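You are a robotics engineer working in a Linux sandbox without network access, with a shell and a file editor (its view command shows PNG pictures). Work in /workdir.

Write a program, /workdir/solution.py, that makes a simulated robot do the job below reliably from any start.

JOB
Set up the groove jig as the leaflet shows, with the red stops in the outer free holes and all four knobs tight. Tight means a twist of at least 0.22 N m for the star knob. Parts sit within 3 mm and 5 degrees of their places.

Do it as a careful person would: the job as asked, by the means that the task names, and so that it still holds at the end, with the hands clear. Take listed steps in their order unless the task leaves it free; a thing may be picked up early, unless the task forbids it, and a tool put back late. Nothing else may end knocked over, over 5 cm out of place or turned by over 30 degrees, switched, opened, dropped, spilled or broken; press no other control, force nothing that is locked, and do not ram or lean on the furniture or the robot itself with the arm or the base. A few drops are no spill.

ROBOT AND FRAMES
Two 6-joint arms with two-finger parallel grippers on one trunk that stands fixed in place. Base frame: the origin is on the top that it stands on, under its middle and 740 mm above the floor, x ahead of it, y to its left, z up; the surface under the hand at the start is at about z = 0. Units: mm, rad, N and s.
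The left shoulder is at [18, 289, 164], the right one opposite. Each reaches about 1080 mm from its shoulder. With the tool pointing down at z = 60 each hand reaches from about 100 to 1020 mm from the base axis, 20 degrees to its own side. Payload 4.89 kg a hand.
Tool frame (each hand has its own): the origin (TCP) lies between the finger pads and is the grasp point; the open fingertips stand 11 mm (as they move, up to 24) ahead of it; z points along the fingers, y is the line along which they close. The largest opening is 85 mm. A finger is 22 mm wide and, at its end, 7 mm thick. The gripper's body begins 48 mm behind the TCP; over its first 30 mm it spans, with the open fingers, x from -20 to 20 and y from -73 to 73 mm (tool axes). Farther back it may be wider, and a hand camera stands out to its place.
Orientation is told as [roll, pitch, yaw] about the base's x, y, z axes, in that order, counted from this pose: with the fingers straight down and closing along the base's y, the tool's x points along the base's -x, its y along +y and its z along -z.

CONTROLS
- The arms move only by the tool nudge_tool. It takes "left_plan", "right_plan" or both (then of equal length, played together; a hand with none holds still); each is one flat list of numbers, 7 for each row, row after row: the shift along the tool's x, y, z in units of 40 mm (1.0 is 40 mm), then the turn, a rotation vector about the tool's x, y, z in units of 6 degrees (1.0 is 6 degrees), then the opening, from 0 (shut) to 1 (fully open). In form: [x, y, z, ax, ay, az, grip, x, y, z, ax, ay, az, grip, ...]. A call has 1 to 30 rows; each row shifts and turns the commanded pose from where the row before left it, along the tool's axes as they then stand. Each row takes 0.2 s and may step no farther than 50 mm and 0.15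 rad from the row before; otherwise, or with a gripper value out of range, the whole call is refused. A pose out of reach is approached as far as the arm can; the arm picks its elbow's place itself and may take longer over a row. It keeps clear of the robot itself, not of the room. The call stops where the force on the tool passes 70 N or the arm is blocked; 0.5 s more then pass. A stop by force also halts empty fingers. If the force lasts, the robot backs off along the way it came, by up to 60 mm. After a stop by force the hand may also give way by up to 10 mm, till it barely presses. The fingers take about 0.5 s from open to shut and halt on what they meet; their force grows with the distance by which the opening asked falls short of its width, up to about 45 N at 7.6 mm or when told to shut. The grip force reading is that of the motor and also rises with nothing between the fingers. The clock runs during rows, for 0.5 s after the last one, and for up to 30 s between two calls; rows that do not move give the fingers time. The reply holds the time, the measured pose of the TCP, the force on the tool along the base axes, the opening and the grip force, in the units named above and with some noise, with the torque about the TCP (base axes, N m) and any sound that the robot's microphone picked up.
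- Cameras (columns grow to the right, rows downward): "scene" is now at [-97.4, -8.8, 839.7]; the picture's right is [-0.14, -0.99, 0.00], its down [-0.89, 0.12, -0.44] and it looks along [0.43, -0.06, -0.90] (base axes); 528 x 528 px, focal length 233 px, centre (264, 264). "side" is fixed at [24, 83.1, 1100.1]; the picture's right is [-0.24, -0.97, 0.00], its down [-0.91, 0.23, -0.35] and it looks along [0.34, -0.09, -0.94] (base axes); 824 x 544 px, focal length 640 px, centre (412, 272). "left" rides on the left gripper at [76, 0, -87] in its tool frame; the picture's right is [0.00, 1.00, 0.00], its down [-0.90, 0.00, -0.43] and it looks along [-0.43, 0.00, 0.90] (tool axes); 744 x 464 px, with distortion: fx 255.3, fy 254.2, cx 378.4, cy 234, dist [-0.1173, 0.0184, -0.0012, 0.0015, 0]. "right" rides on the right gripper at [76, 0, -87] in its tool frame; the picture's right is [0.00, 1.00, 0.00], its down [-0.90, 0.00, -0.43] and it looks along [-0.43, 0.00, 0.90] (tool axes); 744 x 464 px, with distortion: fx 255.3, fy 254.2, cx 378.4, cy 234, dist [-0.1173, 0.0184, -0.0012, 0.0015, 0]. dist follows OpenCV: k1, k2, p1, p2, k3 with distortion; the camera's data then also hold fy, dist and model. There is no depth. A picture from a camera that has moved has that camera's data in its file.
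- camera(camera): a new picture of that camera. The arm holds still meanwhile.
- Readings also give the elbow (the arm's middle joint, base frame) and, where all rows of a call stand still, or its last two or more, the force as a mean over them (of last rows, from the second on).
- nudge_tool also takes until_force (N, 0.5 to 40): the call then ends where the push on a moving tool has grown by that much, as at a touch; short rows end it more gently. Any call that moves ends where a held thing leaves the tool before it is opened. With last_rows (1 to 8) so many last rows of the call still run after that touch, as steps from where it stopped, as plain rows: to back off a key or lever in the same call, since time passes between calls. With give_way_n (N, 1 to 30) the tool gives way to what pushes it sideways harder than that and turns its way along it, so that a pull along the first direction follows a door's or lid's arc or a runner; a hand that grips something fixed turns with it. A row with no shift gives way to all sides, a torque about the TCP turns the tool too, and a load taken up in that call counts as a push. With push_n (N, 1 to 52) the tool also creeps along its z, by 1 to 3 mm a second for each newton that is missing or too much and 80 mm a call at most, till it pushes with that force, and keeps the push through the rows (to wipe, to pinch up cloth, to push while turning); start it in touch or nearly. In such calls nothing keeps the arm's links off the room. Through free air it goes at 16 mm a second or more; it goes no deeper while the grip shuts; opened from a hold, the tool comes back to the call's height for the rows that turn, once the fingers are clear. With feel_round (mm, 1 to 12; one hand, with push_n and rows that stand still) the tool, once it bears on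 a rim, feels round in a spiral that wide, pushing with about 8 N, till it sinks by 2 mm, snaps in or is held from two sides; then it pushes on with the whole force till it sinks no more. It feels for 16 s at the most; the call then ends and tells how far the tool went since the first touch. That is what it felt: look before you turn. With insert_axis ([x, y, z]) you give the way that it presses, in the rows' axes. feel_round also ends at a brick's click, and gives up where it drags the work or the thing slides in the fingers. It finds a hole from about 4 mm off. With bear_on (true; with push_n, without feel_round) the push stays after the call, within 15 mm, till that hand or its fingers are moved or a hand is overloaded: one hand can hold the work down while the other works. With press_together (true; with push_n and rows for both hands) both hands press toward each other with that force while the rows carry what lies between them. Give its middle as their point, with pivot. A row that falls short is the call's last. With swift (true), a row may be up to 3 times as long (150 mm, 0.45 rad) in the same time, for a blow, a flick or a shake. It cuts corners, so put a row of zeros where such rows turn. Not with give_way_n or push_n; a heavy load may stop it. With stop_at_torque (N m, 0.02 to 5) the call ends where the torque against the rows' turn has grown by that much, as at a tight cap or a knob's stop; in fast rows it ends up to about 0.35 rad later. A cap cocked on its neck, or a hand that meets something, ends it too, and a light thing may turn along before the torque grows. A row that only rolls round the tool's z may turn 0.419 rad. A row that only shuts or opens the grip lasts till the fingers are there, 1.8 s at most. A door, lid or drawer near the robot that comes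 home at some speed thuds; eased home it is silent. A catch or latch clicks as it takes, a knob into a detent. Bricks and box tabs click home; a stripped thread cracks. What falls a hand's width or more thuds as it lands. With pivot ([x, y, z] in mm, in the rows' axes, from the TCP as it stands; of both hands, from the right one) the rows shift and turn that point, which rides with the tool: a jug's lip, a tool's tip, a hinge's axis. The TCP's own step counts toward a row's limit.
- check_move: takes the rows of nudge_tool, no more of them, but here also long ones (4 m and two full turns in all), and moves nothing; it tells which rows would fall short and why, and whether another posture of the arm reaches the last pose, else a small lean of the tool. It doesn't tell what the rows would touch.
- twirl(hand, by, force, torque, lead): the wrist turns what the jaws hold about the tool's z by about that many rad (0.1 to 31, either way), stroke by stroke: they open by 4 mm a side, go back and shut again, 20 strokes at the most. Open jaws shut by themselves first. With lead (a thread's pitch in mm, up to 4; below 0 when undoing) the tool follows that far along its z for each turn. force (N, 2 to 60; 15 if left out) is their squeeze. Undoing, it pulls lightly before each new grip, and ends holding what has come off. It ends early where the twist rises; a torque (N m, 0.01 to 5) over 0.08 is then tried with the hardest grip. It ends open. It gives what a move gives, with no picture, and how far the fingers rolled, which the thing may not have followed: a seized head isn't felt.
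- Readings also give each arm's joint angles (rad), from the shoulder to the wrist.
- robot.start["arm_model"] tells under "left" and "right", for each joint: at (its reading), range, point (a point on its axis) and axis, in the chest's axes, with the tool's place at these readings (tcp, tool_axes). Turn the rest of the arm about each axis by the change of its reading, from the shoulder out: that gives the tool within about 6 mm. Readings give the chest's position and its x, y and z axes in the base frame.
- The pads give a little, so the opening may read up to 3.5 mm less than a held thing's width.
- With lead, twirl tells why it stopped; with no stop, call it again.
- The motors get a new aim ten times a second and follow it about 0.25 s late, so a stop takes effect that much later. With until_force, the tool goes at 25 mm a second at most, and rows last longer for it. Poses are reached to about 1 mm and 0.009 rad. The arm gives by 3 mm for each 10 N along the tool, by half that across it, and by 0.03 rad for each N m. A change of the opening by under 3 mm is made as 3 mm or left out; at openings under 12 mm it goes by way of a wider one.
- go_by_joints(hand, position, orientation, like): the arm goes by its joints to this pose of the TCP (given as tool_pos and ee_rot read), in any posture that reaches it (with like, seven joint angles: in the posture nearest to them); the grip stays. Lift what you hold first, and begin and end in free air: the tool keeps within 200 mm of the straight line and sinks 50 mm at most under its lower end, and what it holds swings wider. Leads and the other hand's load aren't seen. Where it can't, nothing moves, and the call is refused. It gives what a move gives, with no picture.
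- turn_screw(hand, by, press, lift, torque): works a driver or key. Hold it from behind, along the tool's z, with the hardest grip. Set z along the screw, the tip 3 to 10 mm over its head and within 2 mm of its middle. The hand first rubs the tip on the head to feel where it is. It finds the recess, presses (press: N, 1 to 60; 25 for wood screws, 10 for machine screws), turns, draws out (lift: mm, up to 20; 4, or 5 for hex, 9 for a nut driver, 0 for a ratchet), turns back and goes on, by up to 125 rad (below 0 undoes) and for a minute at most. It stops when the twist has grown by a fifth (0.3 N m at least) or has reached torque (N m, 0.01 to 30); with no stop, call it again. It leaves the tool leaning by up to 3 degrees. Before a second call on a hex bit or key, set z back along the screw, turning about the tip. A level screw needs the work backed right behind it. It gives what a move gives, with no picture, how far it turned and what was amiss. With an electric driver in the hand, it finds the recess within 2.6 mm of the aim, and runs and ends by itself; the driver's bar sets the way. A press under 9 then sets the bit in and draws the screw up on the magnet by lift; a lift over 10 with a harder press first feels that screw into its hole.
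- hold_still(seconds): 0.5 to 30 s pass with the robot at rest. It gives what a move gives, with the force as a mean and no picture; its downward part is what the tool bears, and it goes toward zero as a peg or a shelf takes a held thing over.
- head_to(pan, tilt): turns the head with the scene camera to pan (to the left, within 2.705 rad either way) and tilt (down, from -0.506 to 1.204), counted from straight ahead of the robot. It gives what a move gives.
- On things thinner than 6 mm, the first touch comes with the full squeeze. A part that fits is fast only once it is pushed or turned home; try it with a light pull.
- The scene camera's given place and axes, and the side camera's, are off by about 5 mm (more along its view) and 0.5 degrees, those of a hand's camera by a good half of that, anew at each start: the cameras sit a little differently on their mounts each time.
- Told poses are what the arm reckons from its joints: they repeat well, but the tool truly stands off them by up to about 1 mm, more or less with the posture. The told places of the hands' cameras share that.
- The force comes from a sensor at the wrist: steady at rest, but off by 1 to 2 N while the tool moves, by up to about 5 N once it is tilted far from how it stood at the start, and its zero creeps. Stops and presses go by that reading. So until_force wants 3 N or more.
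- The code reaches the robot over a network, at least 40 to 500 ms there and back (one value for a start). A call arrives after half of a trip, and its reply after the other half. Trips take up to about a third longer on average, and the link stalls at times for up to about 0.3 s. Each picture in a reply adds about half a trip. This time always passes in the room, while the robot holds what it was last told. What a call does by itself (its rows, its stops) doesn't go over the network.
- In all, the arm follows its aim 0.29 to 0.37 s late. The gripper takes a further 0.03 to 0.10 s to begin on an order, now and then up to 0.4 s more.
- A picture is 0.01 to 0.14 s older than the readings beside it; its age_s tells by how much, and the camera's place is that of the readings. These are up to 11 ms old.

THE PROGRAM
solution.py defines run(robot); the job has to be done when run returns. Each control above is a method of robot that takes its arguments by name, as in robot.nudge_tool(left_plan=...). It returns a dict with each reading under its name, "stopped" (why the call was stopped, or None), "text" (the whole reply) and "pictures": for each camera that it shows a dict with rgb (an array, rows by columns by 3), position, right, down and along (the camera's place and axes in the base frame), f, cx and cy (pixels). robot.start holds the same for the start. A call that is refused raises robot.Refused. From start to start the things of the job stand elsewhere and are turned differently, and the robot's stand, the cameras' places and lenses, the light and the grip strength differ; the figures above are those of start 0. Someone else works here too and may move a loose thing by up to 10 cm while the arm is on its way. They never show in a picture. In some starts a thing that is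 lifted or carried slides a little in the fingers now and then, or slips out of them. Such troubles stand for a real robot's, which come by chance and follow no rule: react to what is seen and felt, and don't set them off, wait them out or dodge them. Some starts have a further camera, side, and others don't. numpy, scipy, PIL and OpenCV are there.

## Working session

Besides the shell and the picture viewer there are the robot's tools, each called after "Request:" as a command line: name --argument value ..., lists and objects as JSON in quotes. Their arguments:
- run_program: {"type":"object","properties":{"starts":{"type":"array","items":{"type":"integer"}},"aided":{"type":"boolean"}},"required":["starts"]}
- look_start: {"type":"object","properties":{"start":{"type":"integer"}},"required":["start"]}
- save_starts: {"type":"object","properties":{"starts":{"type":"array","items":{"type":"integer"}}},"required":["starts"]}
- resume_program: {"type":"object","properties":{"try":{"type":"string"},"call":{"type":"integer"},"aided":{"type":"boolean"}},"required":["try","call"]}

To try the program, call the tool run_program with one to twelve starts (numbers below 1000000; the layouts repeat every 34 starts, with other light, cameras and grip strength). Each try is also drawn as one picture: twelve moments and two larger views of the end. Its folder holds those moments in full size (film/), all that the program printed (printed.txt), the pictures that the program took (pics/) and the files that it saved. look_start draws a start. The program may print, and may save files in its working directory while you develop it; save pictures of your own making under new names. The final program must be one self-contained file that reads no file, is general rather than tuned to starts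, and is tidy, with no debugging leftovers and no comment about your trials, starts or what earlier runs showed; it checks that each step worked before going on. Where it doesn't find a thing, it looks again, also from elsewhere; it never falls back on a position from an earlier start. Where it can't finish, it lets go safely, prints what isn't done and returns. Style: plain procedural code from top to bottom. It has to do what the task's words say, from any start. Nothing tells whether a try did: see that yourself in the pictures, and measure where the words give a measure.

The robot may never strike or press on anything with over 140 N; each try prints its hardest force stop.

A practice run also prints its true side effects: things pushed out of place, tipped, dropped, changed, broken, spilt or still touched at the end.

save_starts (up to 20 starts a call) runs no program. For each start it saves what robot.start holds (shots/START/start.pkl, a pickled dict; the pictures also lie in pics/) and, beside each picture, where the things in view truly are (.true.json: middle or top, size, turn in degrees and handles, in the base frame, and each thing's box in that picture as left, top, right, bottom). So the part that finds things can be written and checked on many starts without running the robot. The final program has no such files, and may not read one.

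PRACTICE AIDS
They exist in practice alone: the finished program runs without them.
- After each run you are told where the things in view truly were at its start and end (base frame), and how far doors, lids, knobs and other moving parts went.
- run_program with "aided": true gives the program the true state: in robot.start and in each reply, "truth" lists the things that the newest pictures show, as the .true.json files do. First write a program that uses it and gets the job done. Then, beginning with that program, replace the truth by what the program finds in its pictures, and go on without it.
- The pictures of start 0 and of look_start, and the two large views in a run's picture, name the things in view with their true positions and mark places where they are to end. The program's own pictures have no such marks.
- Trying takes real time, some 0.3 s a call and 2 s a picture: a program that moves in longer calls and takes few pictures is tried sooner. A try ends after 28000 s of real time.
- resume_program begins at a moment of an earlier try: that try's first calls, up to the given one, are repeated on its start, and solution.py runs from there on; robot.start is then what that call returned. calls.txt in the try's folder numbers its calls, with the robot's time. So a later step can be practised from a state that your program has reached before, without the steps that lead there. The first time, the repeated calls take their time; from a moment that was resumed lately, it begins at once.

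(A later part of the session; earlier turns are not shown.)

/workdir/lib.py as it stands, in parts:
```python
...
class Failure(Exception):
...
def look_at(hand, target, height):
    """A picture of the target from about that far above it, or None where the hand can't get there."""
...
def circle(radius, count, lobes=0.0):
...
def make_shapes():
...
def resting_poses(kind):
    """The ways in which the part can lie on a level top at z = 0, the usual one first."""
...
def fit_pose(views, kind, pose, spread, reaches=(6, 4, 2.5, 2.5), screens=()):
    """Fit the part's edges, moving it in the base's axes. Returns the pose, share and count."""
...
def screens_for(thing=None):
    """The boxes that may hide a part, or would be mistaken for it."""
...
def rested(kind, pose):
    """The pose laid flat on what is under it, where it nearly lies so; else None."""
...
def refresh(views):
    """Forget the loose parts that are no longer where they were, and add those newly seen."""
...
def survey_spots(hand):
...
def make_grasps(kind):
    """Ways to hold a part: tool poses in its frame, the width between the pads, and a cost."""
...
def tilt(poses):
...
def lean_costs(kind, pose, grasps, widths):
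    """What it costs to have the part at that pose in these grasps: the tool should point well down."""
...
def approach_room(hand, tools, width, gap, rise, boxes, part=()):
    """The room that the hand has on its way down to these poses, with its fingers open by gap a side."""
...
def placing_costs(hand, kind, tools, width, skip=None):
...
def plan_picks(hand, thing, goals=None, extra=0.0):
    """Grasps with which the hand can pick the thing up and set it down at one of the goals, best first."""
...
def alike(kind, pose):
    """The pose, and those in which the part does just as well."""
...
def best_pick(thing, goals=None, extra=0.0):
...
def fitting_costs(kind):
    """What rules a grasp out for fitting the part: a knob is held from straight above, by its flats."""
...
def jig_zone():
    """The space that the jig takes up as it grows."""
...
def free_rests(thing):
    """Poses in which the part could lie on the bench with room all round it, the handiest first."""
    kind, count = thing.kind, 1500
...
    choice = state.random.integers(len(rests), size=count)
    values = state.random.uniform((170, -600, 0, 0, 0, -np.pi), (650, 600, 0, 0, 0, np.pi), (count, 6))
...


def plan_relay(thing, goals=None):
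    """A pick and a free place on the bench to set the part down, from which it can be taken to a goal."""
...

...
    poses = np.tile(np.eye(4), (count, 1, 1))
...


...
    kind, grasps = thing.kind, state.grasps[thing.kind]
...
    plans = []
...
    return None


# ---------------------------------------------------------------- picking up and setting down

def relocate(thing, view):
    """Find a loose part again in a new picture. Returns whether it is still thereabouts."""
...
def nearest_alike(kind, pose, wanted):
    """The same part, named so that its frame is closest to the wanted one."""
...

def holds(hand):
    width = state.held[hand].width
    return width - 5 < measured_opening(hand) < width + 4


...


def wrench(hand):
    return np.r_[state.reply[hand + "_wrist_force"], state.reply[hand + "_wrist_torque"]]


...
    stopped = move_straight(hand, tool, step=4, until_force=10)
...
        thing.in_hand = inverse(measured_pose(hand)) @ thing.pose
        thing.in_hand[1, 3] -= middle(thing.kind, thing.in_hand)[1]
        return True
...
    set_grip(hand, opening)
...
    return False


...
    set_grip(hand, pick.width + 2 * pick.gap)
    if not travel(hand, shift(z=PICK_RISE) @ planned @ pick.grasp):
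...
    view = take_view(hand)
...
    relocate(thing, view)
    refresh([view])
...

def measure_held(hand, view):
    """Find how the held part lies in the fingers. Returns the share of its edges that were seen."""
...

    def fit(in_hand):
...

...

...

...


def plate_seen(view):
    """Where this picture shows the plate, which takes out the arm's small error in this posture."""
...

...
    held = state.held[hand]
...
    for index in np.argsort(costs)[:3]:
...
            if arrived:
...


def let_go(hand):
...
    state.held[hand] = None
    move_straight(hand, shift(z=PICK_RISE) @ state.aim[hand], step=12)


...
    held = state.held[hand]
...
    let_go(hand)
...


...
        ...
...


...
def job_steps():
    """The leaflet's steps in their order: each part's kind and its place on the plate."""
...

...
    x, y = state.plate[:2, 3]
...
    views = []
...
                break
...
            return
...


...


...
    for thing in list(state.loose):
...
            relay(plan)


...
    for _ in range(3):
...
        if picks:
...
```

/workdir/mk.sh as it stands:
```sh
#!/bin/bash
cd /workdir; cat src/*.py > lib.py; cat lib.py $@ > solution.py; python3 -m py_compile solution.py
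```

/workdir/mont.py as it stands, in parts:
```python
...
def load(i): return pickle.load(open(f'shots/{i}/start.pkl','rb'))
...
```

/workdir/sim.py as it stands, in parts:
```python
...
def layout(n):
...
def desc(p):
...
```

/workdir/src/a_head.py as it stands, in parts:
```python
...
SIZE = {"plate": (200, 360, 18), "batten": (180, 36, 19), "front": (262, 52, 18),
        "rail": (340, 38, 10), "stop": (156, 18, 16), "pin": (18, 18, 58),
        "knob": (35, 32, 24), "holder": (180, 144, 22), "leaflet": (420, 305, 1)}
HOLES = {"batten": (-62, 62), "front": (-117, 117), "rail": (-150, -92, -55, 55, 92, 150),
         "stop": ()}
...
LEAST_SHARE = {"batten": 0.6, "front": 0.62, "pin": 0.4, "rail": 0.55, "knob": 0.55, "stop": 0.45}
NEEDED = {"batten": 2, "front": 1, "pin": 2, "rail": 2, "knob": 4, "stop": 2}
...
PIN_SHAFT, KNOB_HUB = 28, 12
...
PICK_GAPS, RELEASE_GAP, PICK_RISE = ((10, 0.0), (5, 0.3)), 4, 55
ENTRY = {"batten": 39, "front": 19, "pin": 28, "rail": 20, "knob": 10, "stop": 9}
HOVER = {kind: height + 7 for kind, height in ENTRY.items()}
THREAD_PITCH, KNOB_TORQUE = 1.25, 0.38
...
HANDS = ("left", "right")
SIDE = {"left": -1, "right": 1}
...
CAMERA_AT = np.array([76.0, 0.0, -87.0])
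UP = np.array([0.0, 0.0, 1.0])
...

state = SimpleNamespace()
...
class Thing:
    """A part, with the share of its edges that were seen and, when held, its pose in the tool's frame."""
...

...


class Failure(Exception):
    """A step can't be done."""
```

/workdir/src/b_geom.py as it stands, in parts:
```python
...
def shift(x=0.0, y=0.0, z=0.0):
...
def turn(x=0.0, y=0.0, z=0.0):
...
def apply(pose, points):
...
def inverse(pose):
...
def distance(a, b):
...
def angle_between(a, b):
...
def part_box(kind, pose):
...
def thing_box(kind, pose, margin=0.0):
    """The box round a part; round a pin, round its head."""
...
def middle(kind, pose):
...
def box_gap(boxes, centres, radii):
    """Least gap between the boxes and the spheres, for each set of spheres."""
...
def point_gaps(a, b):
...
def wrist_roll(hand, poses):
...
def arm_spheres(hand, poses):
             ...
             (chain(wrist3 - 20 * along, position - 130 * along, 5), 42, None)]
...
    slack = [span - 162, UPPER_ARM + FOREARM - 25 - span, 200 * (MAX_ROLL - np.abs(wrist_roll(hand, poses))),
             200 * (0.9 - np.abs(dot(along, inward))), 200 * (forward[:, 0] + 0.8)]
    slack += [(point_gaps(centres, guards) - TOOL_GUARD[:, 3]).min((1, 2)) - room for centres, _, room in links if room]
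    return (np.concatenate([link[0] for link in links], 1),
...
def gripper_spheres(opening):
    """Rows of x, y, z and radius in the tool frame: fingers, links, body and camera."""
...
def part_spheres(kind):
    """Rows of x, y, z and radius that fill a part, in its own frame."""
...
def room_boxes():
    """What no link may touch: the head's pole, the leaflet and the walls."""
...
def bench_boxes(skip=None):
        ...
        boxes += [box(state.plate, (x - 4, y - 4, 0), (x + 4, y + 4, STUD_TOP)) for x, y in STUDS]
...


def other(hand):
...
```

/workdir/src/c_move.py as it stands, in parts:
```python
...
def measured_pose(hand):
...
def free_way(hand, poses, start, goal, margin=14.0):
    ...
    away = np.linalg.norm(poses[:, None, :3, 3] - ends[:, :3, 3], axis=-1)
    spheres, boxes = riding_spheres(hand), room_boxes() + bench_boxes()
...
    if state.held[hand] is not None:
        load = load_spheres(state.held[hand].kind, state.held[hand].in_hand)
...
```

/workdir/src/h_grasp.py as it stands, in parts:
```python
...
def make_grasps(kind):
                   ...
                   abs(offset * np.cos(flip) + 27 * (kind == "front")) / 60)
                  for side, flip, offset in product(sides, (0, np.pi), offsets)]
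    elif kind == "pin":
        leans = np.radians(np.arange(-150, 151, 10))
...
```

```bash
cd /workdir && python3 - <<'EOF'
def sub(f,a,b):
    s=open(f).read(); assert s.count(a)==1,(f,a); open(f,'w').write(s.replace(a,b))
sub('src/a_head.py','''class Failure(Exception):
    """A step can't be done."""
''','''class Setback(Exception):
    """An attempt at a step went wrong; the step can be tried again."""


class Failure(Exception):
    """A step can't be done."""
''')
sub('src/a_head.py','''UP = np.array([0.0, 0.0, 1.0])
''','''UP = np.array([0.0, 0.0, 1.0])
# Spheres (x, y, z, radius in the tool frame) that the controller keeps clear of the robot's links.
TOOL_GUARD = np.array([(0, 0, -242, 95), (0, 0, -190, 95), (0, 0, -142, 92), (0, 0, -105, 78), (0, 0, -70, 78),
                       (0, 45, -65, 52), (0, -45, -65, 52), (0, 30, 10, 27), (0, -30, 10, 27), (*CAMERA_AT, 42)])
''')
sub('src/b_geom.py','''    tool = np.array([[0, 0, -242, 95], [0, 0, -190, 95], [0, 0, -142, 92], [0, 0, -105, 78],
                     [0, 0, -70, 78], [0, 45, -65, 52], [0, -45, -65, 52], [0, 30, 10, 27],
                     [0, -30, 10, 27], [*CAMERA_AT, 42]])
    tool_centres = apply(poses, tool[:, :3])
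''','''    guards = apply(poses, TOOL_GUARD[:, :3])
''')
sub('src/b_geom.py','''(point_gaps(centres, tool_centres) - tool[:, 3]).min((1, 2)) - room
              for centres''','''(point_gaps(centres, guards) - TOOL_GUARD[:, 3]).min((1, 2)) - room for centres''')
sub('src/b_geom.py','''    return boxes + [part_box(thing.kind, thing.pose) for thing in state.loose + state.fitted
                    if thing is not skip]
''','''    return boxes + [part_box(thing.kind, thing.pose) for thing in state.loose + state.fitted if thing is not skip]
''')
sub('src/c_move.py','''    spheres, boxes = riding_spheres(hand), room_boxes() + bench_boxes()
''','''    spheres, boxes = riding_spheres(hand), room_boxes() + bench_boxes()
    if offered := state.held[other(hand)]:
        boxes.append(part_box(offered.kind, measured_pose(other(hand)) @ offered.in_hand))
''')
sub('src/c_move.py',"""        log('  OFF', hand, distance(state.aim[hand], goal), angle_between(state.aim[hand], goal), state.reply['text'][:200])
""","")
sub('src/h_grasp.py','''    rests = np.array(resting_poses(kind)[kind == "pin":])
''','''    rests = np.array(resting_poses(kind)[::-1 if kind == "pin" else 1])
''')
s=open('src/h_grasp.py').read()
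s+='''

def meeting_poses(giver, given, taken):
    """Poses in mid-air for a part that one hand holds by the given grasp and the other one takes."""
    count, taker = 4000, other(giver)
    poses = np.tile(np.eye(4), (count, 1, 1))
    poses[:, :3, :3] = Rotation.from_quat(state.random.normal(size=(count, 4))).as_matrix()
    poses[:, :3, 3] = state.random.uniform((260, -200, 190), (440, 200, 380), (count, 3))
    costs = np.zeros(count)
    for hand, grasp in ((giver, given), (taker, taken), (taker, taken @ shift(z=-PICK_RISE))):
        tools = poses @ grasp
        clear = (arm_room(hand, tools, alone=True) > 12) & (
            tool_room(tools, gripper_spheres(40), room_boxes() + bench_boxes()) > 25)
        costs += np.where(clear, tilt(tools) ** 2 + 0.1 * wrist_roll(hand, tools) ** 2, np.inf)
    return [poses[index] for index in np.argsort(costs)[:12] if np.isfinite(costs[index])
            and arms_gap(taker, poses[index][None] @ taken, poses[index] @ given)[0] > 5]


def plan_handover(thing, goals):
    """A pick for one hand, the grasp with which the other takes the part to a goal, and where they meet."""
    kind, grasps = thing.kind, state.grasps[thing.kind]
    guards = apply(grasps.poses, TOOL_GUARD[:, :3])
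    lengthwise = guards[:, 3, 0] / 55
    costs = grasps.costs + fitting_costs(kind) + lean_costs(kind, goals[0], grasps.poses, grasps.widths)
    plans = []
    for giver, end in product(HANDS, (-1, 1)):
        order = np.argsort(costs - end * lengthwise)[:60]
        placed = (goals[:, None] @ grasps.poses[order]).reshape(-1, 4, 4)
        placing = placing_costs(other(giver), kind, placed, grasps.widths[order[0]], thing).reshape(len(goals), -1).min(0)
        take = order[np.argmin((costs - end * lengthwise)[order] + placing)]
        gaps = (point_gaps(guards, guards[take]) - TOOL_GUARD[:, 3] - TOOL_GUARD[:, 3:]).min((1, 2))
        picks = plan_picks(giver, thing, extra=np.maximum(15 - gaps, 0) / 10)
        if picks and np.isfinite(placing.min()):
            plans.append((picks[0], SimpleNamespace(hand=other(giver), grasp=grasps.poses[take], width=grasps.widths[take])))
    for pick, take in sorted(plans, key=lambda plan: plan[0].cost):
        if meetings := meeting_poses(pick.hand, pick.grasp, take.grasp):
            return pick, take, meetings
    return None
'''
open('src/h_grasp.py','w').write(s)

s=open('src/i_handle.py').read()
head=s[:s.index('def holds(hand)')]
measure=s[s.index('def measure_held'):s.index('def carry_to')]
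open('src/i_handle.py','w').write(head+'''def holds(hand):
    width = state.held[hand].width
    return width - 5 < measured_opening(hand) < width + 4


def check_hold(hand):
    if not holds(hand):
        raise Setback(f"the {state.held[hand].kind} slipped out of the {hand} hand")


def wrench(hand):
    return np.r_[state.reply[hand + "_wrist_force"], state.reply[hand + "_wrist_torque"]]


def close_on(hand, thing, tool, width):
    """Move in from near by and shut the fingers on the part. Returns whether it is held."""
    back, opening = state.aim[hand], state.grip[hand]
    stopped = move_straight(hand, tool, step=4, until_force=10)
    if not stopped and width - 5 < set_grip(hand, 0) < width + 4:
        log('  grasp', measured_opening(hand), (measured_pose(hand) - tool)[:3, 3].round(1), state.reply[hand + '_wrist_force'])
        state.held[hand], thing.width = thing, width
        thing.in_hand = inverse(measured_pose(hand)) @ thing.pose
        thing.in_hand[1, 3] -= middle(thing.kind, thing.in_hand)[1]
        return True
    log('  NO GRASP', stopped, measured_opening(hand), (measured_pose(hand) - tool)[:3, 3].round(1))
    set_grip(hand, opening)
    move_straight(hand, back, step=10)
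    return False


def pick_up(pick):
    """Go to the part, look at it once more, grasp it and lift it."""
    hand, thing, planned = pick.hand, pick.thing, pick.thing.pose
    set_grip(hand, pick.width + 2 * pick.gap)
    if not travel(hand, shift(z=PICK_RISE) @ planned @ pick.grasp):
        state.failed.append((hand, planned @ pick.grasp))
        raise Setback(f"the {hand} hand found no way to the {thing.kind}")
    view = take_view(hand)
    state.search_at = middle(thing.kind, planned)
    relocate(thing, view)
    refresh([view])
    thing.pose = nearest_alike(thing.kind, thing.pose, planned)
    tool = thing.pose @ pick.grasp
    log('pick', thing.kind, hand, planned[:3, 3].round(), round(thing.share, 2), (thing.pose - planned)[:3, 3].round(1), round(angle_between(thing.pose, planned), 3), 'tilt', round(float(tilt(tool)), 2), 'cost', round(pick.cost, 2))
    if thing not in state.loose or distance(thing.pose, planned) > 8 or angle_between(thing.pose, planned) > 0.15 or (
            approach_room(hand, tool[None], pick.width, pick.gap, PICK_RISE, room_boxes() + bench_boxes(thing))[0] < 0):
        raise Setback(f"the {thing.kind} does not lie as it was thought to")
    move_straight(hand, shift(z=PICK_RISE - 8) @ tool)
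    if not close_on(hand, thing, tool, pick.width):
        state.failed.append((hand, tool))
        raise Setback(f"the {hand} hand got no grip on the {thing.kind}")
    state.loose.remove(thing)
    move_straight(hand, shift(z=PICK_RISE) @ tool, step=10)
    check_hold(hand)


'''+measure+'''def carry_to(hand, places, hover):
    """Carry the held part to above the one of the places that suits the arm best. Returns its index."""
    held = state.held[hand]
    tools = places @ inverse(held.in_hand)
    costs = (placing_costs(hand, held.kind, tools, measured_opening(hand)) + 2 * tilt(tools) ** 2
             + 0.05 * np.abs(wrist_roll(hand, tools) - wrist_roll(hand, state.aim[hand]))
             + np.linalg.norm(tools[:, :3, 3] - state.aim[hand][:3, 3], axis=1) / 400)
    for index in np.argsort(costs)[:3]:
        for height in (hover + 25, hover + 6):
            arrived = np.isfinite(costs[index]) and travel(hand, shift(z=height) @ tools[index])
            check_hold(hand)
            if arrived:
                return index
    raise Setback(f"the {hand} hand found no way with the {held.kind}")


def let_go(hand):
    set_grip(hand, measured_opening(hand) + 2 * RELEASE_GAP + 2)
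    state.held[hand] = None
    move_straight(hand, shift(z=PICK_RISE) @ state.aim[hand], step=12)


def put_down(hand):
    """Lower the held part till it touches, and let it go."""
    held = state.held[hand]
    move_straight(hand, shift(z=-state.aim[hand][2, 3]) @ state.aim[hand], step=2, until_force=5)
    check_hold(hand)
    held.pose = measured_pose(hand) @ held.in_hand
    flat = rested(held.kind, held.pose)
    log('  put down', middle(held.kind, held.pose).round(1), flat is not None)
    held.pose = held.pose if flat is None else flat
    let_go(hand)
    state.loose.append(held)


def put_aside(hand, rests):
    """Set the held part down on the bench at one of these poses."""
    rest = rests[carry_to(hand, rests, 0)]
    measure_held(hand, take_view(hand))
    move_straight(hand, shift(z=14) @ rest @ inverse(state.held[hand].in_hand), step=5, until_force=8)
    put_down(hand)


def hand_over(giver, take, meetings):
    """Pass the held part to the other hand, which takes it by another grasp."""
    held, taker = state.held[giver], take.hand
    measure_held(giver, take_view(giver))
    set_grip(taker, take.width + 24)
    for meeting in meetings[:4]:
        arrived = travel(giver, meeting @ inverse(held.in_hand))
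        check_hold(giver)
        if arrived and travel(taker, meeting @ take.grasp @ shift(z=-PICK_RISE)):
            break
    else:
        raise Setback("the hands found no way to meet")
    measure_held(giver, take_view(giver))
    held.pose = measured_pose(giver) @ held.in_hand
    pose, share, count = fit_pose([take_view(taker)], held.kind, held.pose, (2, 2, 2, 0.02, 0.02, 0.02))
    log('  offered', round(share, 2), count, (pose - held.pose)[:3, 3].round(1), round(angle_between(pose, held.pose), 3))
    if share > 0.5 and count >= 20:
        held.pose = pose
    width, in_hand = held.width, held.in_hand
    move_straight(taker, held.pose @ take.grasp @ shift(z=8 - PICK_RISE))
    if not close_on(taker, held, held.pose @ take.grasp, take.width):
        raise Setback(f"the {taker} hand could not take the {held.kind} over")
    set_grip(giver, width + 24)
    state.held[giver] = None
    move_straight(giver, state.aim[giver] @ shift(z=-PICK_RISE - 15), step=12)
    check_hold(taker)


def empty_hands():
    """Put down whatever a hand still holds; where it has lost a part, that is the place to look first."""
    for hand in HANDS:
        if not (held := state.held[hand]):
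            continue
        try:
            check_hold(hand)
            held.pose = measured_pose(hand) @ held.in_hand
            put_aside(hand, free_rests(held)[:200])
        except Setback:
            if holds(hand):
                put_down(hand)
            else:
                state.held[hand], state.search_at = None, measured_pose(hand)[:3, 3] * (1, 1, 0)
                move_straight(hand, shift(z=max(140 - state.aim[hand][2, 3], 0)) @ state.aim[hand], step=12)


# ---------------------------------------------------------------- fitting a part to the jig

def front_offset(view, plate, place):
    """How far the drawer front's hole stands aside from the pin's place."""
    front = next(thing for thing in state.fitted if thing.kind == "front")
    screens = screens_for(front) + [thing_box("pin", view.tool @ state.held[view.hand].in_hand, 2)]
    pose, share, count = fit_pose([view], "front", front.pose, (3, 3, 0.3, 0, 0, 0.02), screens=screens)
    if share > 0.6 and count >= 20:
        front.pose = pose
    hole = apply(front.pose, [(x, 0, 0) for x in HOLES["front"]]) - (plate @ place)[:3, 3]
    log('  front', round(share, 2), count, hole[np.linalg.norm(hole, axis=1).argmin()].round(2))
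    return hole[np.linalg.norm(hole, axis=1).argmin()] * (1, 1, 0)


def line_up(hand, place):
    """Bring the held part just over its place by sight.

    Returns the tool's pose when the part is seated, and by how much it has to stand aside to enter.
    """
    held = state.held[hand]
    for _ in range(4):
        view = take_view(hand)
        check_hold(hand)
        measure_held(hand, view)
        plate = plate_seen(view)
        tool = plate @ place @ inverse(held.in_hand)
        askew = tilt(tool) > 0.06 or np.linalg.norm(apply(held.in_hand, (0, 0, KNOB_HUB))[:2]) > 2
        if (held.kind == "knob" and askew) or approach_room(
                hand, tool[None], measured_opening(hand), 0, HOVER[held.kind], room_boxes() + bench_boxes())[0] < 0:
            raise Setback(f"the {held.kind} has slid in the fingers")
        aside = front_offset(view, plate, place) if held.kind == "pin" else np.zeros(3)
        hover = shift(*aside + HOVER[held.kind] * UP) @ tool
        move_straight(hand, hover, step=10)
        if distance(view.tool, hover) < 9 and angle_between(view.tool, hover) < 0.02:
            break
    return tool, aside


def lower(hand, pose):
    """Go slowly down to the pose, circling a little if the part catches. Returns whether it is free there."""
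    before = wrench(hand)
    circling = [shift(x, y) @ pose for x, y in circle(1.5, 10)]
    for poses in (straight(state.aim[hand], pose, 2.5, 0.01), circling):
        stopped = follow(hand, [*poses, pose, pose, pose], until_force=25)
        push = wrench(hand) - before
        log('  lower', stopped and stopped[:20], (measured_pose(hand) - pose)[:3, 3].round(1), push.round(2))
        if not stopped and push[2] < 3.5 and np.linalg.norm(push[3:5]) < 0.22:
            return True
        if stopped:
            break
    return False


def push_home(hand, tool, aside):
    """Lower the held part through its entry down to its seat. Returns whether it got there."""
    kind = state.held[hand].kind
    entered = shift(z=ENTRY[kind] - 5.5) @ tool
    if not lower(hand, shift(*aside) @ entered):
        return False
    if kind == "pin":
        move_straight(hand, shift(z=-5) @ entered, step=2.5)
        if not lower(hand, shift(z=4) @ tool):
            return False
    elif kind != "stop":
        move_straight(hand, shift(z=4) @ tool, step=4, until_force=20)
    stopped = move_straight(hand, shift(z=-5) @ tool, step=1.5, until_force=10)
    log('  seat', stopped and stopped[:20], (measured_pose(hand) - tool)[:3, 3].round(1), wrench(hand))
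    return measured_pose(hand)[2, 3] - tool[2, 3] < 2


def set_on_stud(hand, tool):
    """Lower the held knob till it meets the thread. Returns whether the stud has gone into its hub."""
    stopped = move_straight(hand, shift(z=1) @ tool, step=1.2, until_force=5)
    log('  stud', stopped and stopped[:20], (measured_pose(hand) - tool)[:3, 3].round(1), wrench(hand))
    return bool(stopped) and measured_pose(hand)[2, 3] - tool[2, 3] < ENTRY["knob"] - 1.5


def twirl(hand, direction):
    """Turn the knob between the fingers till the wrist feels a reason to stop. Returns that and the turn."""
    rolled = 0.0
    for _ in range(5):
        state.reply = state.robot.twirl(hand=hand, by=31.0 * direction, force=20.0, lead=THREAD_PITCH * direction,
                                        torque=KNOB_TORQUE * (1 if direction > 0 else 2))
        state.aim[hand], state.grip[hand] = measured_pose(hand), measured_opening(hand)
        rolled += abs(state.reply["fingers rolled"])
        log('  twirl', state.reply["stopped"], state.reply["fingers rolled"], state.aim[hand][:3, 3].round(1))
        if state.reply["stopped"]:
            break
    return state.reply["stopped"] or "", rolled


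def sits_right(view, thing, place):
    """Whether the picture shows the part in its place; its pose is noted as it is seen."""
    kind, pose = thing.kind, plate_seen(view) @ place
    spread = (0.4, 0.4, 4, 0, 0, 0.2) if kind == "knob" else (2, 2, 1.5, 0.005, 0.005, 0.01)
    fits = [fit_pose([view], kind, pose @ turn(z=k * np.pi / 12), spread, screens=screens_for())
            for k in range(4 if kind == "knob" else 1)]
    thing.pose, share, count = max(fits, key=lambda fit: fit[1])
    ends = apply(thing.pose, [(x * SIZE[kind][0] / 2 * (kind in HOLES), 0, 0) for x in (-1, 1)])
    miss = np.linalg.norm(ends - apply(pose, [(x * SIZE[kind][0] / 2 * (kind in HOLES), 0, 0) for x in (-1, 1)]), axis=1)
    log('  seated', round(share, 2), count, (thing.pose - pose)[:3, 3].round(2), miss.round(1))
    return share > LEAST_SHARE[kind] and count >= 15 and miss.max() < 2.5


def confirm(hand, thing, place):
    """Check by sight that the part sits in its place, from a second side if need be."""
    state.search_at = (state.plate @ place)[:3, 3]
    if not sits_right(take_view(hand), thing, place):
        view = look_at(hand, state.search_at, 220)
        if view is None or not sits_right(view, thing, place):
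            raise Setback(f"the {thing.kind} does not sit in its place")
    state.fitted.append(thing)


def insert(hand, place):
    """Fit the held part at its place on the plate, let it go and check it."""
    held, places = state.held[hand], alike(state.held[hand].kind, place)
    place = places[carry_to(hand, state.plate @ places, HOVER[held.kind])]
    for attempt in range(6):
        tool, aside = line_up(hand, place)
        tool = shift(*state.random.normal(0, 0.7 * (attempt > 1), 2)) @ tool
        if set_on_stud(hand, tool) if held.kind == "knob" else push_home(hand, tool, aside):
            break
        check_hold(hand)
        move_straight(hand, shift(z=HOVER[held.kind] + tool[2, 3] - state.aim[hand][2, 3]) @ state.aim[hand], step=5)
    else:
        raise Setback(f"the {held.kind} does not go in")
    if held.kind == "knob":
        why, rolled = twirl(hand, 1)
        dev_torque(hand)
    let_go(hand)
    confirm(hand, held, place)
''')
s=open('src/j_job.py').read()
s+='''

def search(kind):
    """Look from one place after another until a loose part of this kind shows."""
    x, y = state.plate[:2, 3]
    spots = [state.search_at[:2], (x, y), *survey_spots("right"), *survey_spots("left"),
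             *product((x + 210, x, 130), np.arange(y - 520, y + 600, 210))]
    views = []
    for height, spot in product((300, 220), spots):
        for hand in sorted(HANDS, key=lambda hand: SIDE[hand] * spot[1]):
            if view := look_at(hand, (*spot, 0), height):
                views.append(view)
                refresh(views[-3:])
                break
        if any(thing.kind == kind for thing in state.loose):
            return
    raise Failure(f"no {kind} was found")


def relay(plan):
    pick, rest = plan
    pick_up(pick)
    put_aside(pick.hand, alike(pick.thing.kind, rest))


def clear_jig(kind):
    """Move loose parts of other kinds off the jig."""
    for thing in list(state.loose):
        spheres = part_spheres(thing.kind)
        on_jig = box_gap([jig_zone()], apply(thing.pose, spheres[:, :3]), spheres[:, 3]) < 0
        if on_jig and thing.kind != kind and thing in state.loose and (plan := plan_relay(thing)):
            relay(plan)


def fetch(kind, goals):
    """Get a part of this kind into a hand so that it can be fitted at one of the goals. Returns that hand."""
    for _ in range(3):
        if not any(thing.kind == kind for thing in state.loose):
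            search(kind)
        things = [thing for thing in state.loose if thing.kind == kind]
        picks = [pick for thing in things if (pick := best_pick(thing, goals, fitting_costs(kind)))]
        if picks:
            pick = min(picks, key=lambda pick: pick.cost)
            pick_up(pick)
            return pick.hand
        thing = things[state.random.integers(len(things))]
        if plan := plan_relay(thing, goals):
            relay(plan)
        elif plan := plan_handover(thing, goals):
            pick, take, meetings = plan
            pick_up(pick)
            hand_over(pick.hand, take, meetings)
            return take.hand
        else:
            state.loose.remove(thing)
            state.search_at = middle(kind, thing.pose)
    raise Setback(f"no way was found to take hold of a {kind}")


def do_step(kind, place):
    for _ in range(10):
        try:
            clear_jig(kind)
            insert(fetch(kind, alike(kind, state.plate @ place)), place)
            return
        except Setback as setback:
            print(f"Trying again: {setback}.")
            empty_hands()
    raise Failure(f"the {kind} could not be fitted")


def begin(robot):
    state.robot, state.reply = robot, robot.start
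    state.shoulder = {hand: np.array([60.0, -420 * SIDE[hand], 164]) for hand in HANDS}
    state.aim = {hand: measured_pose(hand) for hand in HANDS}
    state.grip = {hand: measured_opening(hand) for hand in HANDS}
    state.held = {hand: None for hand in HANDS}
    state.mount = {hand: np.eye(4) for hand in HANDS}
    state.plate, state.leaflet, state.search_at = None, None, np.array([300.0, 0, 0])
    state.loose, state.fitted, state.failed = [], [], []
    state.shapes, state.grasps = make_shapes(), {kind: make_grasps(kind) for kind in NEEDED}
    state.random = np.random.default_rng(0)


def withdraw():
    """Take both hands away from the jig."""
    for hand in HANDS:
        any(travel(hand, pose) for pose in rest_poses(hand))


def run(robot):
    begin(robot)
    steps = job_steps()
    try:
        survey()
        for kind, place in steps:
            do_step(kind, place)
        print("The jig is set up, with all four knobs tight.")
    except (Failure, robot.Refused) as failure:
        empty_hands()
        left = ", ".join(kind for kind, _ in steps[len(state.fitted):])
        print(f"Stopped: {failure}. Not fitted: {left}.")
    withdraw()
'''
open('src/j_job.py','w').write(s)
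s=open('src/i_handle.py').read()
s=s.replace("    width, in_hand = held.width, held.in_hand\n","    width = held.width\n")
open('src/i_handle.py','w').write(s)
EOF
cat > t_dev.py <<'EOF'

import pickle,os,json,time,traceback
DATA=[]; CALLS=[0]; LOG=[]
_tv=take_view
def take_view(h):
    v=_tv(h); DATA.append((getattr(state,'tag',''),h,v.picture,{k:x for k,x in state.reply.items() if k!='pictures'},pickle.dumps(frozen()))); log('  [view %d]'%(len(DATA)-1)); return v
def log(*a):
    s=' '.join(map(str,a))
    if s.startswith('  [view') and LOG: LOG[-1]+=' '+s.strip()
    else: LOG.append(s)
_print=print
def print(*a): _print(len(state.fitted),*a); log('!!',*a)
def show(): log(' '.join('%s(%.0f,%.0f,%.0f|%.2f|%.2f)'%(t.kind[0],*middle(t.kind,t.pose),t.pose[2,2],t.share) for t in state.loose))
class Counting:
    def __init__(s,r): s.r=r; s.Refused=r.Refused; s.start=r.start
    def __getattr__(s,n):
        f=getattr(s.r,n)
        def g(*a,**k):
            CALLS[0]+=1; r=f(*a,**k)
            st=r.get('stopped')
            if st and 'as much as was asked' not in st and n!='twirl': log('  STOP',CALLS[0],st[:150])
            snd=[l for l in r.get('text','').split('\n') if 'sound' in l or 'heard' in l]
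            if snd: log('  SOUND',CALLS[0],snd)
            return r
        return g
def frozen():
    s={k:v for k,v in vars(state).items() if k not in('robot','reply','shapes','grasps')}
    s['loose']=[vars(t) for t in state.loose]; s['fitted']=[vars(t) for t in state.fitted]; s['held']={h:t and vars(t) for h,t in state.held.items()}
    return s
def thaw(s):
    vars(state).update(s); state.loose=[Thing(**t) for t in s['loose']]; state.fitted=[Thing(**t) for t in s['fitted']]; state.held={h:t and Thing(**t) for h,t in s['held'].items()}
def checkpoint(name):
    pickle.dump((CALLS[0],frozen(),{k:x for k,x in state.reply.items() if k!='pictures'}),open('cp_%03d.pkl'%CALLS[0],'wb')); log('#',CALLS[0],name,'t=%.0f'%state.reply['time_s'],'real=%.0f'%(time.time()-T0))
    open('log.txt','w').write('\n'.join(LOG)+'\n')
_do_step,_survey,_begin,_run,_steps,_search=do_step,survey,begin,run,job_steps,search
def search(kind): log('SEARCH',kind); _search(kind); show()
def do_step(kind,place):
    if SKIP[0]>0: SKIP[0]-=1; return
    checkpoint(kind); state.tag=kind; _do_step(kind,place)
def survey():
    if state.plate is None: _survey(); show()
SKIP=[0]
def begin(robot):
    _begin(robot); state.robot=Counting(robot)
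    if robot.start.get('time_s',9)>=1:
        CALLS[0],s,rep=pickle.load(open(open('/workdir/resume.txt').read().strip(),'rb')); thaw(s); SKIP[0]=len(state.fitted)
        state.reply=rep; state.reply=robot.hold_still(seconds=0.5)
        for h in HANDS: retrack(h)
def dev_torque(h):
    if sum(t.kind=='knob' for t in state.fitted)!=1: return
    set_grip(h,0); T=state.aim[h]; out=[]
    for a in (0,.02,.04,.06,.08,.1,.13,.16):
        follow(h,[T@turn(z=a)]*3); out.append('%.3f:%.2f'%(angle_between(T,measured_pose(h)),wrench(h)[5]))
        if abs(wrench(h)[5])>.42: break
    log('  torque',measured_opening(h),' '.join(out))
def run(robot):
    global T0
    T0=time.time(); np.set_printoptions(suppress=True)
    try: _run(robot)
    except Exception: log(traceback.format_exc()); _print(traceback.format_exc()[-500:])
    finally:
        checkpoint('end'); pickle.dump(DATA,open('data3.pkl','wb'))
EOF
./mk.sh t_dev.py
cat > d1.py <<'EOF'
from sim import *
np.set_printoptions(suppress=True,precision=2)
for n in (2,4,22):
    layout(n); steps=job_steps()
    state.loose=[t for t in state.loose if t.kind=='stop']; state.fitted=[Thing(k,state.plate@P) for k,P in steps[:11]]
    state.reply={h+'_opening':40 for h in HANDS}
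    for t in state.loose:
        if t.pose[2,2]<.5:
            t0=time.time(); r=plan_handover(t,alike('stop',state.plate@steps[-1][1]))
            if not r: print(n,'none'); continue
            p,k,M=r; print(n,desc(p),p.grasp[:3,3],p.grasp[:3,2],'take',k.grasp[:3,3],k.grasp[:3,2],len(M),M[0][:3,3],tilt(M[0]@p.grasp),tilt(M[0]@k.grasp),arms_gap(k.hand,M[0][None]@k.grasp,M[0]@p.grasp),time.time()-t0)
EOF
python3 d1.py; python3 -m pyflakes lib.py 2>&1 | grep -v "'log'" | head
```

```text
2 sL3.4/10 [ 4.74 26.89  8.  ] [-0.17 -0.98  0.  ] take [-69.27   0.    27.98] [ 0.34 -0.   -0.94] 8 [269.48 179.43 293.8 ] 0.9954539389499898 0.7945749161430975 [32.05] 3.8902080059051514
4 sR2.6/10 [ 66.73  -0.   -18.84] [-0.17  0.    0.98] take [-69.27   0.    27.98] [ 0.34 -0.   -0.94] 12 [275.35 -15.16 309.51] 1.9092416310776723 1.0623690237471428 [104.57] 4.673787832260132
22 sR1.2/10 [30.35 19.01  8.  ] [-0.17 -0.98  0.  ] take [-69.27   0.    27.98] [ 0.34 -0.   -0.94] 12 [303.08  36.27 348.42] 1.0483656433725081 0.5825245568143483 [56.72] 3.3669066429138184
python3.13: No module named pyflakes
```

```bash
cd /workdir && python3 - <<'EOF'
def sub(f,a,b):
    s=open(f).read(); assert s.count(a)==1,(f,a); open(f,'w').write(s.replace(a,b))
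sub('src/h_grasp.py','''product(sides, (0, np.pi), offsets)]''','''product(sides, (0, np.pi), offsets)
                  if not (kind == "stop" and side % 2 and abs(offset) > 30)]''')
EOF
./mk.sh t_dev.py
```

```text
(no output)
```

Request:
run_program --starts '[102,104,106,110,117,123]'

```text
start 102: the program ran to its end; ended at 1213 s after 381 calls; force stops 0; side effects: none; picture: runs/018_start102/film.png
truly, at the start (base frame, mm): drawer front middle [438.0, 369.0, 9.0], turned -169.0 degrees; jig batten middle [202.0, -264.0, 10.0], turned -81.0 degrees; guide rail middle [269.0, 199.0, 5.0], turned -7.0 degrees; end stop middle [496.0, -286.0, 26.0], turned -90.0 degrees; index pin middle [463.0, 35.0, 29.0], turned -97.0 degrees; jig batten middle [281.0, -331.0, 10.0], turned -90.0 degrees; guide rail middle [410.0, 274.0, 5.0], turned -1.0 degrees; end stop middle [496.0, -336.0, 26.0], turned -90.0 degrees; index pin middle [424.0, -562.0, 29.0], turned -120.0 degrees; star knob middle [448.0, -461.0, 12.0], turned 70.0 degrees; star knob middle [333.0, -455.0, 12.0], turned 162.0 degrees; star knob middle [210.0, -522.0, 12.0], turned -120.0 degrees; star knob middle [276.0, -408.0, 12.0], turned -87.0 degrees; leaflet middle [583.0, -26.0, 133.0], turned -90.0 degrees
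truly, at the end (base frame, mm): drawer front middle [346.0, -26.0, 27.0], turned 90.0 degrees; jig batten middle [347.0, 124.0, 27.0], turned -90.0 degrees; guide rail middle [284.0, -26.0, 42.0], turned -90.0 degrees; end stop middle [341.0, -119.0, 59.0], turned -90.0 degrees; index pin middle [346.0, 91.0, 37.0], turned -102.0 degrees; jig batten middle [346.0, -176.0, 27.0], turned -90.0 degrees; guide rail middle [408.0, -26.0, 42.0], turned -90.0 degrees; end stop middle [346.0, 66.0, 50.0], turned -90.0 degrees; index pin middle [346.0, -143.0, 37.0], turned -59.0 degrees; star knob middle [284.0, 124.0, 59.0], turned 126.0 degrees; star knob middle [408.0, 124.0, 59.0], turned -142.0 degrees; star knob middle [284.0, -176.0, 59.0], turned -57.0 degrees; star knob middle [408.0, -176.0, 59.0], turned -83.0 degrees
0 Trying again: the right hand got no grip on the batten.
12 Trying again: the stop slipped out of the right hand.
13 The jig is set up, with all four knobs tight.

start 104: the program ran to its end; ended at 1306 s after 425 calls; force stops 0; side effects: none; picture: runs/018_start104/film.png
truly, at the start (base frame, mm): drawer front middle [365.0, 508.0, 9.0], turned -1.0 degrees; jig batten middle [217.0, -157.0, 10.0], turned -94.0 degrees; guide rail middle [300.0, 298.0, 5.0], turned -5.0 degrees; end stop middle [470.0, 150.0, 9.0], turned -134.0 degrees; index pin middle [187.0, -344.0, 9.0], turned 102.0 degrees; jig batten middle [272.0, -235.0, 10.0], turned -92.0 degrees; guide rail middle [401.0, 390.0, 5.0], turned -2.0 degrees; end stop middle [463.0, -179.0, 26.0], turned -73.0 degrees; index pin middle [352.0, -375.0, 29.0], turned 150.0 degrees; star knob middle [273.0, -330.0, 12.0], turned -178.0 degrees; star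 knob middle [300.0, -398.0, 12.0], turned 63.0 degrees; star knob middle [393.0, -487.0, 12.0], turned -156.0 degrees; star knob middle [205.0, -447.0, 12.0], turned -135.0 degrees; leaflet middle [583.0, 74.0, 133.0], turned -90.0 degrees
truly, at the end (base frame, mm): drawer front middle [346.0, 74.0, 27.0], turned -90.0 degrees; jig batten middle [346.0, -76.0, 27.0], turned -90.0 degrees; guide rail middle [408.0, 74.0, 42.0], turned -90.0 degrees; end stop middle [346.0, -18.0, 50.0], turned -90.0 degrees; index pin middle [346.0, -43.0, 37.0], turned 99.0 degrees; jig batten middle [346.0, 223.0, 27.0], turned -90.0 degrees; guide rail middle [284.0, 74.0, 42.0], turned -90.0 degrees; end stop middle [346.0, 166.0, 50.0], turned -90.0 degrees; index pin middle [346.0, 191.0, 37.0], turned -151.0 degrees; star knob middle [408.0, 224.0, 59.0], turned -140.0 degrees; star knob middle [284.0, 224.0, 59.0], turned -31.0 degrees; star knob middle [284.0, -76.0, 59.0], turned -112.0 degrees; star knob middle [408.0, -76.0, 59.0], turned -53.0 degrees
12 Trying again: the stop does not lie as it was thought to.
13 The jig is set up, with all four knobs tight.

start 106: the program ran to its end; ended at 1119 s after 474 calls; force stops 0; side effects: none; picture: runs/018_start106/film.png
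truly, at the start (base frame, mm): drawer front middle [278.0, 338.0, 9.0], turned -12.0 degrees; jig batten middle [321.0, -309.0, 10.0], turned 80.0 degrees; guide rail middle [332.0, 160.0, 5.0], turned 0.0 degrees; end stop middle [520.0, -235.0, 13.0], turned 179.0 degrees; index pin middle [343.0, -519.0, 29.0], turned -53.0 degrees; jig batten middle [275.0, -590.0, 10.0], turned 93.0 degrees; guide rail middle [412.0, 234.0, 5.0], turned -5.0 degrees; end stop middle [546.0, -386.0, 26.0], turned -90.0 degrees; index pin middle [412.0, -381.0, 29.0], turned -51.0 degrees; star knob middle [318.0, -455.0, 12.0], turned 50.0 degrees; star knob middle [385.0, -453.0, 12.0], turned -60.0 degrees; star knob middle [688.0, -530.0, 12.0], turned -138.0 degrees; star knob middle [490.0, -618.0, 12.0], turned -1.0 degrees; leaflet middle [629.0, -76.0, 133.0], turned -90.0 degrees
truly, at the end (base frame, mm): drawer front middle [396.0, -77.0, 27.0], turned -90.0 degrees; jig batten middle [396.0, 74.0, 27.0], turned 90.0 degrees; guide rail middle [334.0, -77.0, 42.0], turned -90.0 degrees; end stop middle [520.0, -235.0, 13.0], turned 179.0 degrees; index pin middle [396.0, -193.0, 37.0], turned 12.0 degrees; jig batten middle [397.0, -227.0, 28.0], turned 90.0 degrees; guide rail middle [458.0, -77.0, 42.0], turned -90.0 degrees; end stop middle [546.0, -386.0, 26.0], turned -90.0 degrees; index pin middle [396.0, 41.0, 37.0], turned 13.0 degrees; star knob middle [273.0, -681.0, 12.0], turned -73.0 degrees; star knob middle [458.0, 74.0, 59.0], turned -84.0 degrees; star knob middle [373.0, -396.0, 12.0], turned -120.0 degrees; star knob middle [334.0, 74.0, 59.0], turned 124.0 degrees
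7 Trying again: the knob has slid in the fingers.
8 Trying again: the knob slipped out of the right hand.
8 Trying again: the knob has slid in the fingers.
9 Trying again: the knob does not lie as it was thought to.
9 Trying again: the knob has slid in the fingers.
9 Trying again: the knob does not lie as it was thought to.
9 Trying again: the knob has slid in the fingers.
9 Trying again: the knob has slid in the fingers.
9 Trying again: the knob does not lie as it was thought to.
9 Trying again: the knob has slid in the fingers.
9 Trying again: the knob has slid in the fingers.
9 Trying again: the knob does not lie as it was thought to.
9 Trying again: the knob has slid in the fingers.
9 Stopped: the knob could not be fitted. Not fitted: knob, knob, stop, stop.

start 110: the program ran to its end; ended at 1391 s after 452 calls; force stops 0; side effects: none; picture: runs/018_start110/film.png
truly, at the start (base frame, mm): drawer front middle [375.0, 405.0, 9.0], turned -81.0 degrees; jig batten middle [164.0, -238.0, 10.0], turned -107.0 degrees; guide rail middle [318.0, 139.0, 5.0], turned 7.0 degrees; end stop middle [546.0, -336.0, 26.0], turned -90.0 degrees; index pin middle [294.0, -539.0, 29.0], turned -101.0 degrees; jig batten middle [342.0, -364.0, 10.0], turned 100.0 degrees; guide rail middle [471.0, 229.0, 5.0], turned -2.0 degrees; end stop middle [490.0, -538.0, 13.0], turned -155.0 degrees; index pin middle [700.0, -355.0, 29.0], turned 29.0 degrees; star knob middle [203.0, -599.0, 12.0], turned 99.0 degrees; star knob middle [238.0, -475.0, 12.0], turned -125.0 degrees; star knob middle [401.0, -627.0, 12.0], turned 13.0 degrees; star knob middle [339.0, -449.0, 12.0], turned -2.0 degrees; leaflet middle [628.0, -57.0, 133.0], turned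 -89.0 degrees
truly, at the end (base frame, mm): drawer front middle [396.0, -76.0, 27.0], turned 90.0 degrees; jig batten middle [396.0, 74.0, 27.0], turned 90.0 degrees; guide rail middle [333.0, -76.0, 42.0], turned -90.0 degrees; end stop middle [396.0, -168.0, 50.0], turned -90.0 degrees; index pin middle [396.0, 41.0, 37.0], turned 5.0 degrees; jig batten middle [397.0, -226.0, 27.0], turned 90.0 degrees; guide rail middle [457.0, -76.0, 42.0], turned -90.0 degrees; end stop middle [396.0, 16.0, 50.0], turned -90.0 degrees; index pin middle [397.0, -193.0, 37.0], turned 48.0 degrees; star knob middle [458.0, -226.0, 59.0], turned 154.0 degrees; star knob middle [334.0, -226.0, 59.0], turned -92.0 degrees; star knob middle [458.0, 74.0, 59.0], turned 65.0 degrees; star knob middle [334.0, 74.0, 59.0], turned 62.0 degrees
0 Trying again: the right hand got no grip on the batten.
0 Trying again: the batten does not lie as it was thought to.
0 Trying again: the left hand found no way to the batten.
0 Trying again: the left hand found no way to the batten.
11 Trying again: the stop does not go in.
13 The jig is set up, with all four knobs tight.

start 117: the program ran to its end; ended at 654 s after 295 calls; force stops 0; side effects: none; picture: runs/018_start117/film.png
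truly, at the start (base frame, mm): drawer front middle [374.0, 508.0, 9.0], turned 166.0 degrees; jig batten middle [491.0, -347.0, 10.0], turned -84.0 degrees; guide rail middle [299.0, 332.0, 5.0], turned 1.0 degrees; end stop middle [496.0, -186.0, 26.0], turned -90.0 degrees; index pin middle [436.0, -28.0, 27.0], turned -93.0 degrees; jig batten middle [307.0, -151.0, 10.0], turned -98.0 degrees; guide rail middle [336.0, 388.0, 5.0], turned 0.0 degrees; end stop middle [496.0, -236.0, 26.0], turned -90.0 degrees; index pin middle [237.0, -315.0, 29.0], turned 160.0 degrees; star knob middle [101.0, -278.0, 12.0], turned 12.0 degrees; star knob middle [316.0, -319.0, 12.0], turned 11.0 degrees; star knob middle [279.0, -487.0, 12.0], turned -16.0 degrees; star knob middle [397.0, -434.0, 12.0], turned -20.0 degrees; leaflet middle [583.0, 74.0, 133.0], turned -90.0 degrees
truly, at the end (base frame, mm): drawer front middle [346.0, 75.0, 27.0], turned 90.0 degrees; jig batten middle [347.0, -76.0, 28.0], turned -90.0 degrees; guide rail middle [283.0, 74.0, 42.0], turned -90.0 degrees; end stop middle [496.0, -186.0, 26.0], turned -90.0 degrees; index pin middle [346.0, -43.0, 37.0], turned 66.0 degrees; jig batten middle [346.0, 225.0, 28.0], turned -90.0 degrees; guide rail middle [408.0, 75.0, 42.0], turned -90.0 degrees; end stop middle [496.0, -236.0, 26.0], turned -90.0 degrees; index pin middle [346.0, 191.0, 37.0], turned -150.0 degrees; star knob middle [101.0, -278.0, 12.0], turned 12.0 degrees; star knob middle [408.0, 224.0, 59.0], turned -121.0 degrees; star knob middle [279.0, -487.0, 12.0], turned -16.0 degrees; star knob middle [397.0, -434.0, 12.0], turned -20.0 degrees
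0 Trying again: the batten slipped out of the right hand.
0 Trying again: the right hand got no grip on the batten.
1 Trying again: the right hand got no grip on the batten.
1 Trying again: the right hand got no grip on the batten.
8 Trying again: the left hand found no way to the knob.
8 Trying again: the left hand found no way to the knob.
8 Trying again: the left hand found no way to the knob.
8 Trying again: the left hand found no way to the knob.
8 Trying again: the left hand found no way to the knob.
8 Trying again: the left hand found no way to the knob.
8 Trying again: the left hand found no way to the knob.
8 Trying again: the left hand found no way to the knob.
8 Trying again: the left hand found no way to the knob.
8 Trying again: the left hand found no way to the knob.
8 Stopped: the knob could not be fitted. Not fitted: knob, knob, knob, stop, stop.

start 123: the program ran to its end; ended at 1196 s after 405 calls; force stops 0; side effects: none; picture: runs/018_start123/film.png
truly, at the start (base frame, mm): drawer front middle [388.0, 529.0, 9.0], turned 5.0 degrees; jig batten middle [337.0, -187.0, 10.0], turned -82.0 degrees; guide rail middle [323.0, 252.0, 5.0], turned 5.0 degrees; end stop middle [546.0, -236.0, 26.0], turned -90.0 degrees; index pin middle [277.0, -484.0, 29.0], turned -3.0 degrees; jig batten middle [320.0, -258.0, 10.0], turned -86.0 degrees; guide rail middle [344.0, 374.0, 5.0], turned 4.0 degrees; end stop middle [546.0, -286.0, 26.0], turned -90.0 degrees; index pin middle [519.0, -482.0, 29.0], turned 43.0 degrees; star knob middle [430.0, -503.0, 12.0], turned 44.0 degrees; star knob middle [158.0, -369.0, 12.0], turned 99.0 degrees; star knob middle [386.0, -419.0, 12.0], turned -140.0 degrees; star knob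 middle [592.0, -442.0, 12.0], turned -22.0 degrees; leaflet middle [626.0, 58.0, 133.0], turned -89.0 degrees
truly, at the end (base frame, mm): drawer front middle [397.0, 24.0, 27.0], turned -90.0 degrees; jig batten middle [396.0, -126.0, 28.0], turned -90.0 degrees; guide rail middle [458.0, 24.0, 42.0], turned -90.0 degrees; end stop middle [546.0, -236.0, 26.0], turned -90.0 degrees; index pin middle [396.0, 141.0, 37.0], turned 102.0 degrees; jig batten middle [397.0, 174.0, 27.0], turned -90.0 degrees; guide rail middle [334.0, 23.0, 42.0], turned -90.0 degrees; end stop middle [546.0, -286.0, 26.0], turned -90.0 degrees; index pin middle [396.0, -93.0, 37.0], turned 132.0 degrees; star knob middle [458.0, -126.0, 59.0], turned 94.0 degrees; star knob middle [158.0, -369.0, 12.0], turned 99.0 degrees; star knob middle [458.0, 174.0, 59.0], turned 103.0 degrees; star knob middle [334.0, 174.0, 59.0], turned 4.0 degrees
10 Trying again: the left hand found no way to the knob.
10 Trying again: the left hand found no way to the knob.
10 Trying again: the left hand found no way to the knob.
10 Trying again: the left hand found no way to the knob.
10 Trying again: the right hand got no grip on the knob.
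10 Trying again: the left hand found no way to the knob.
10 Trying again: the left hand found no way to the knob.
10 Trying again: the left hand found no way to the knob.
10 Trying again: the left hand found no way to the knob.
10 Trying again: the knob does not lie as it was thought to.
10 Stopped: the knob could not be fitted. Not fitted: knob, stop, stop.
```

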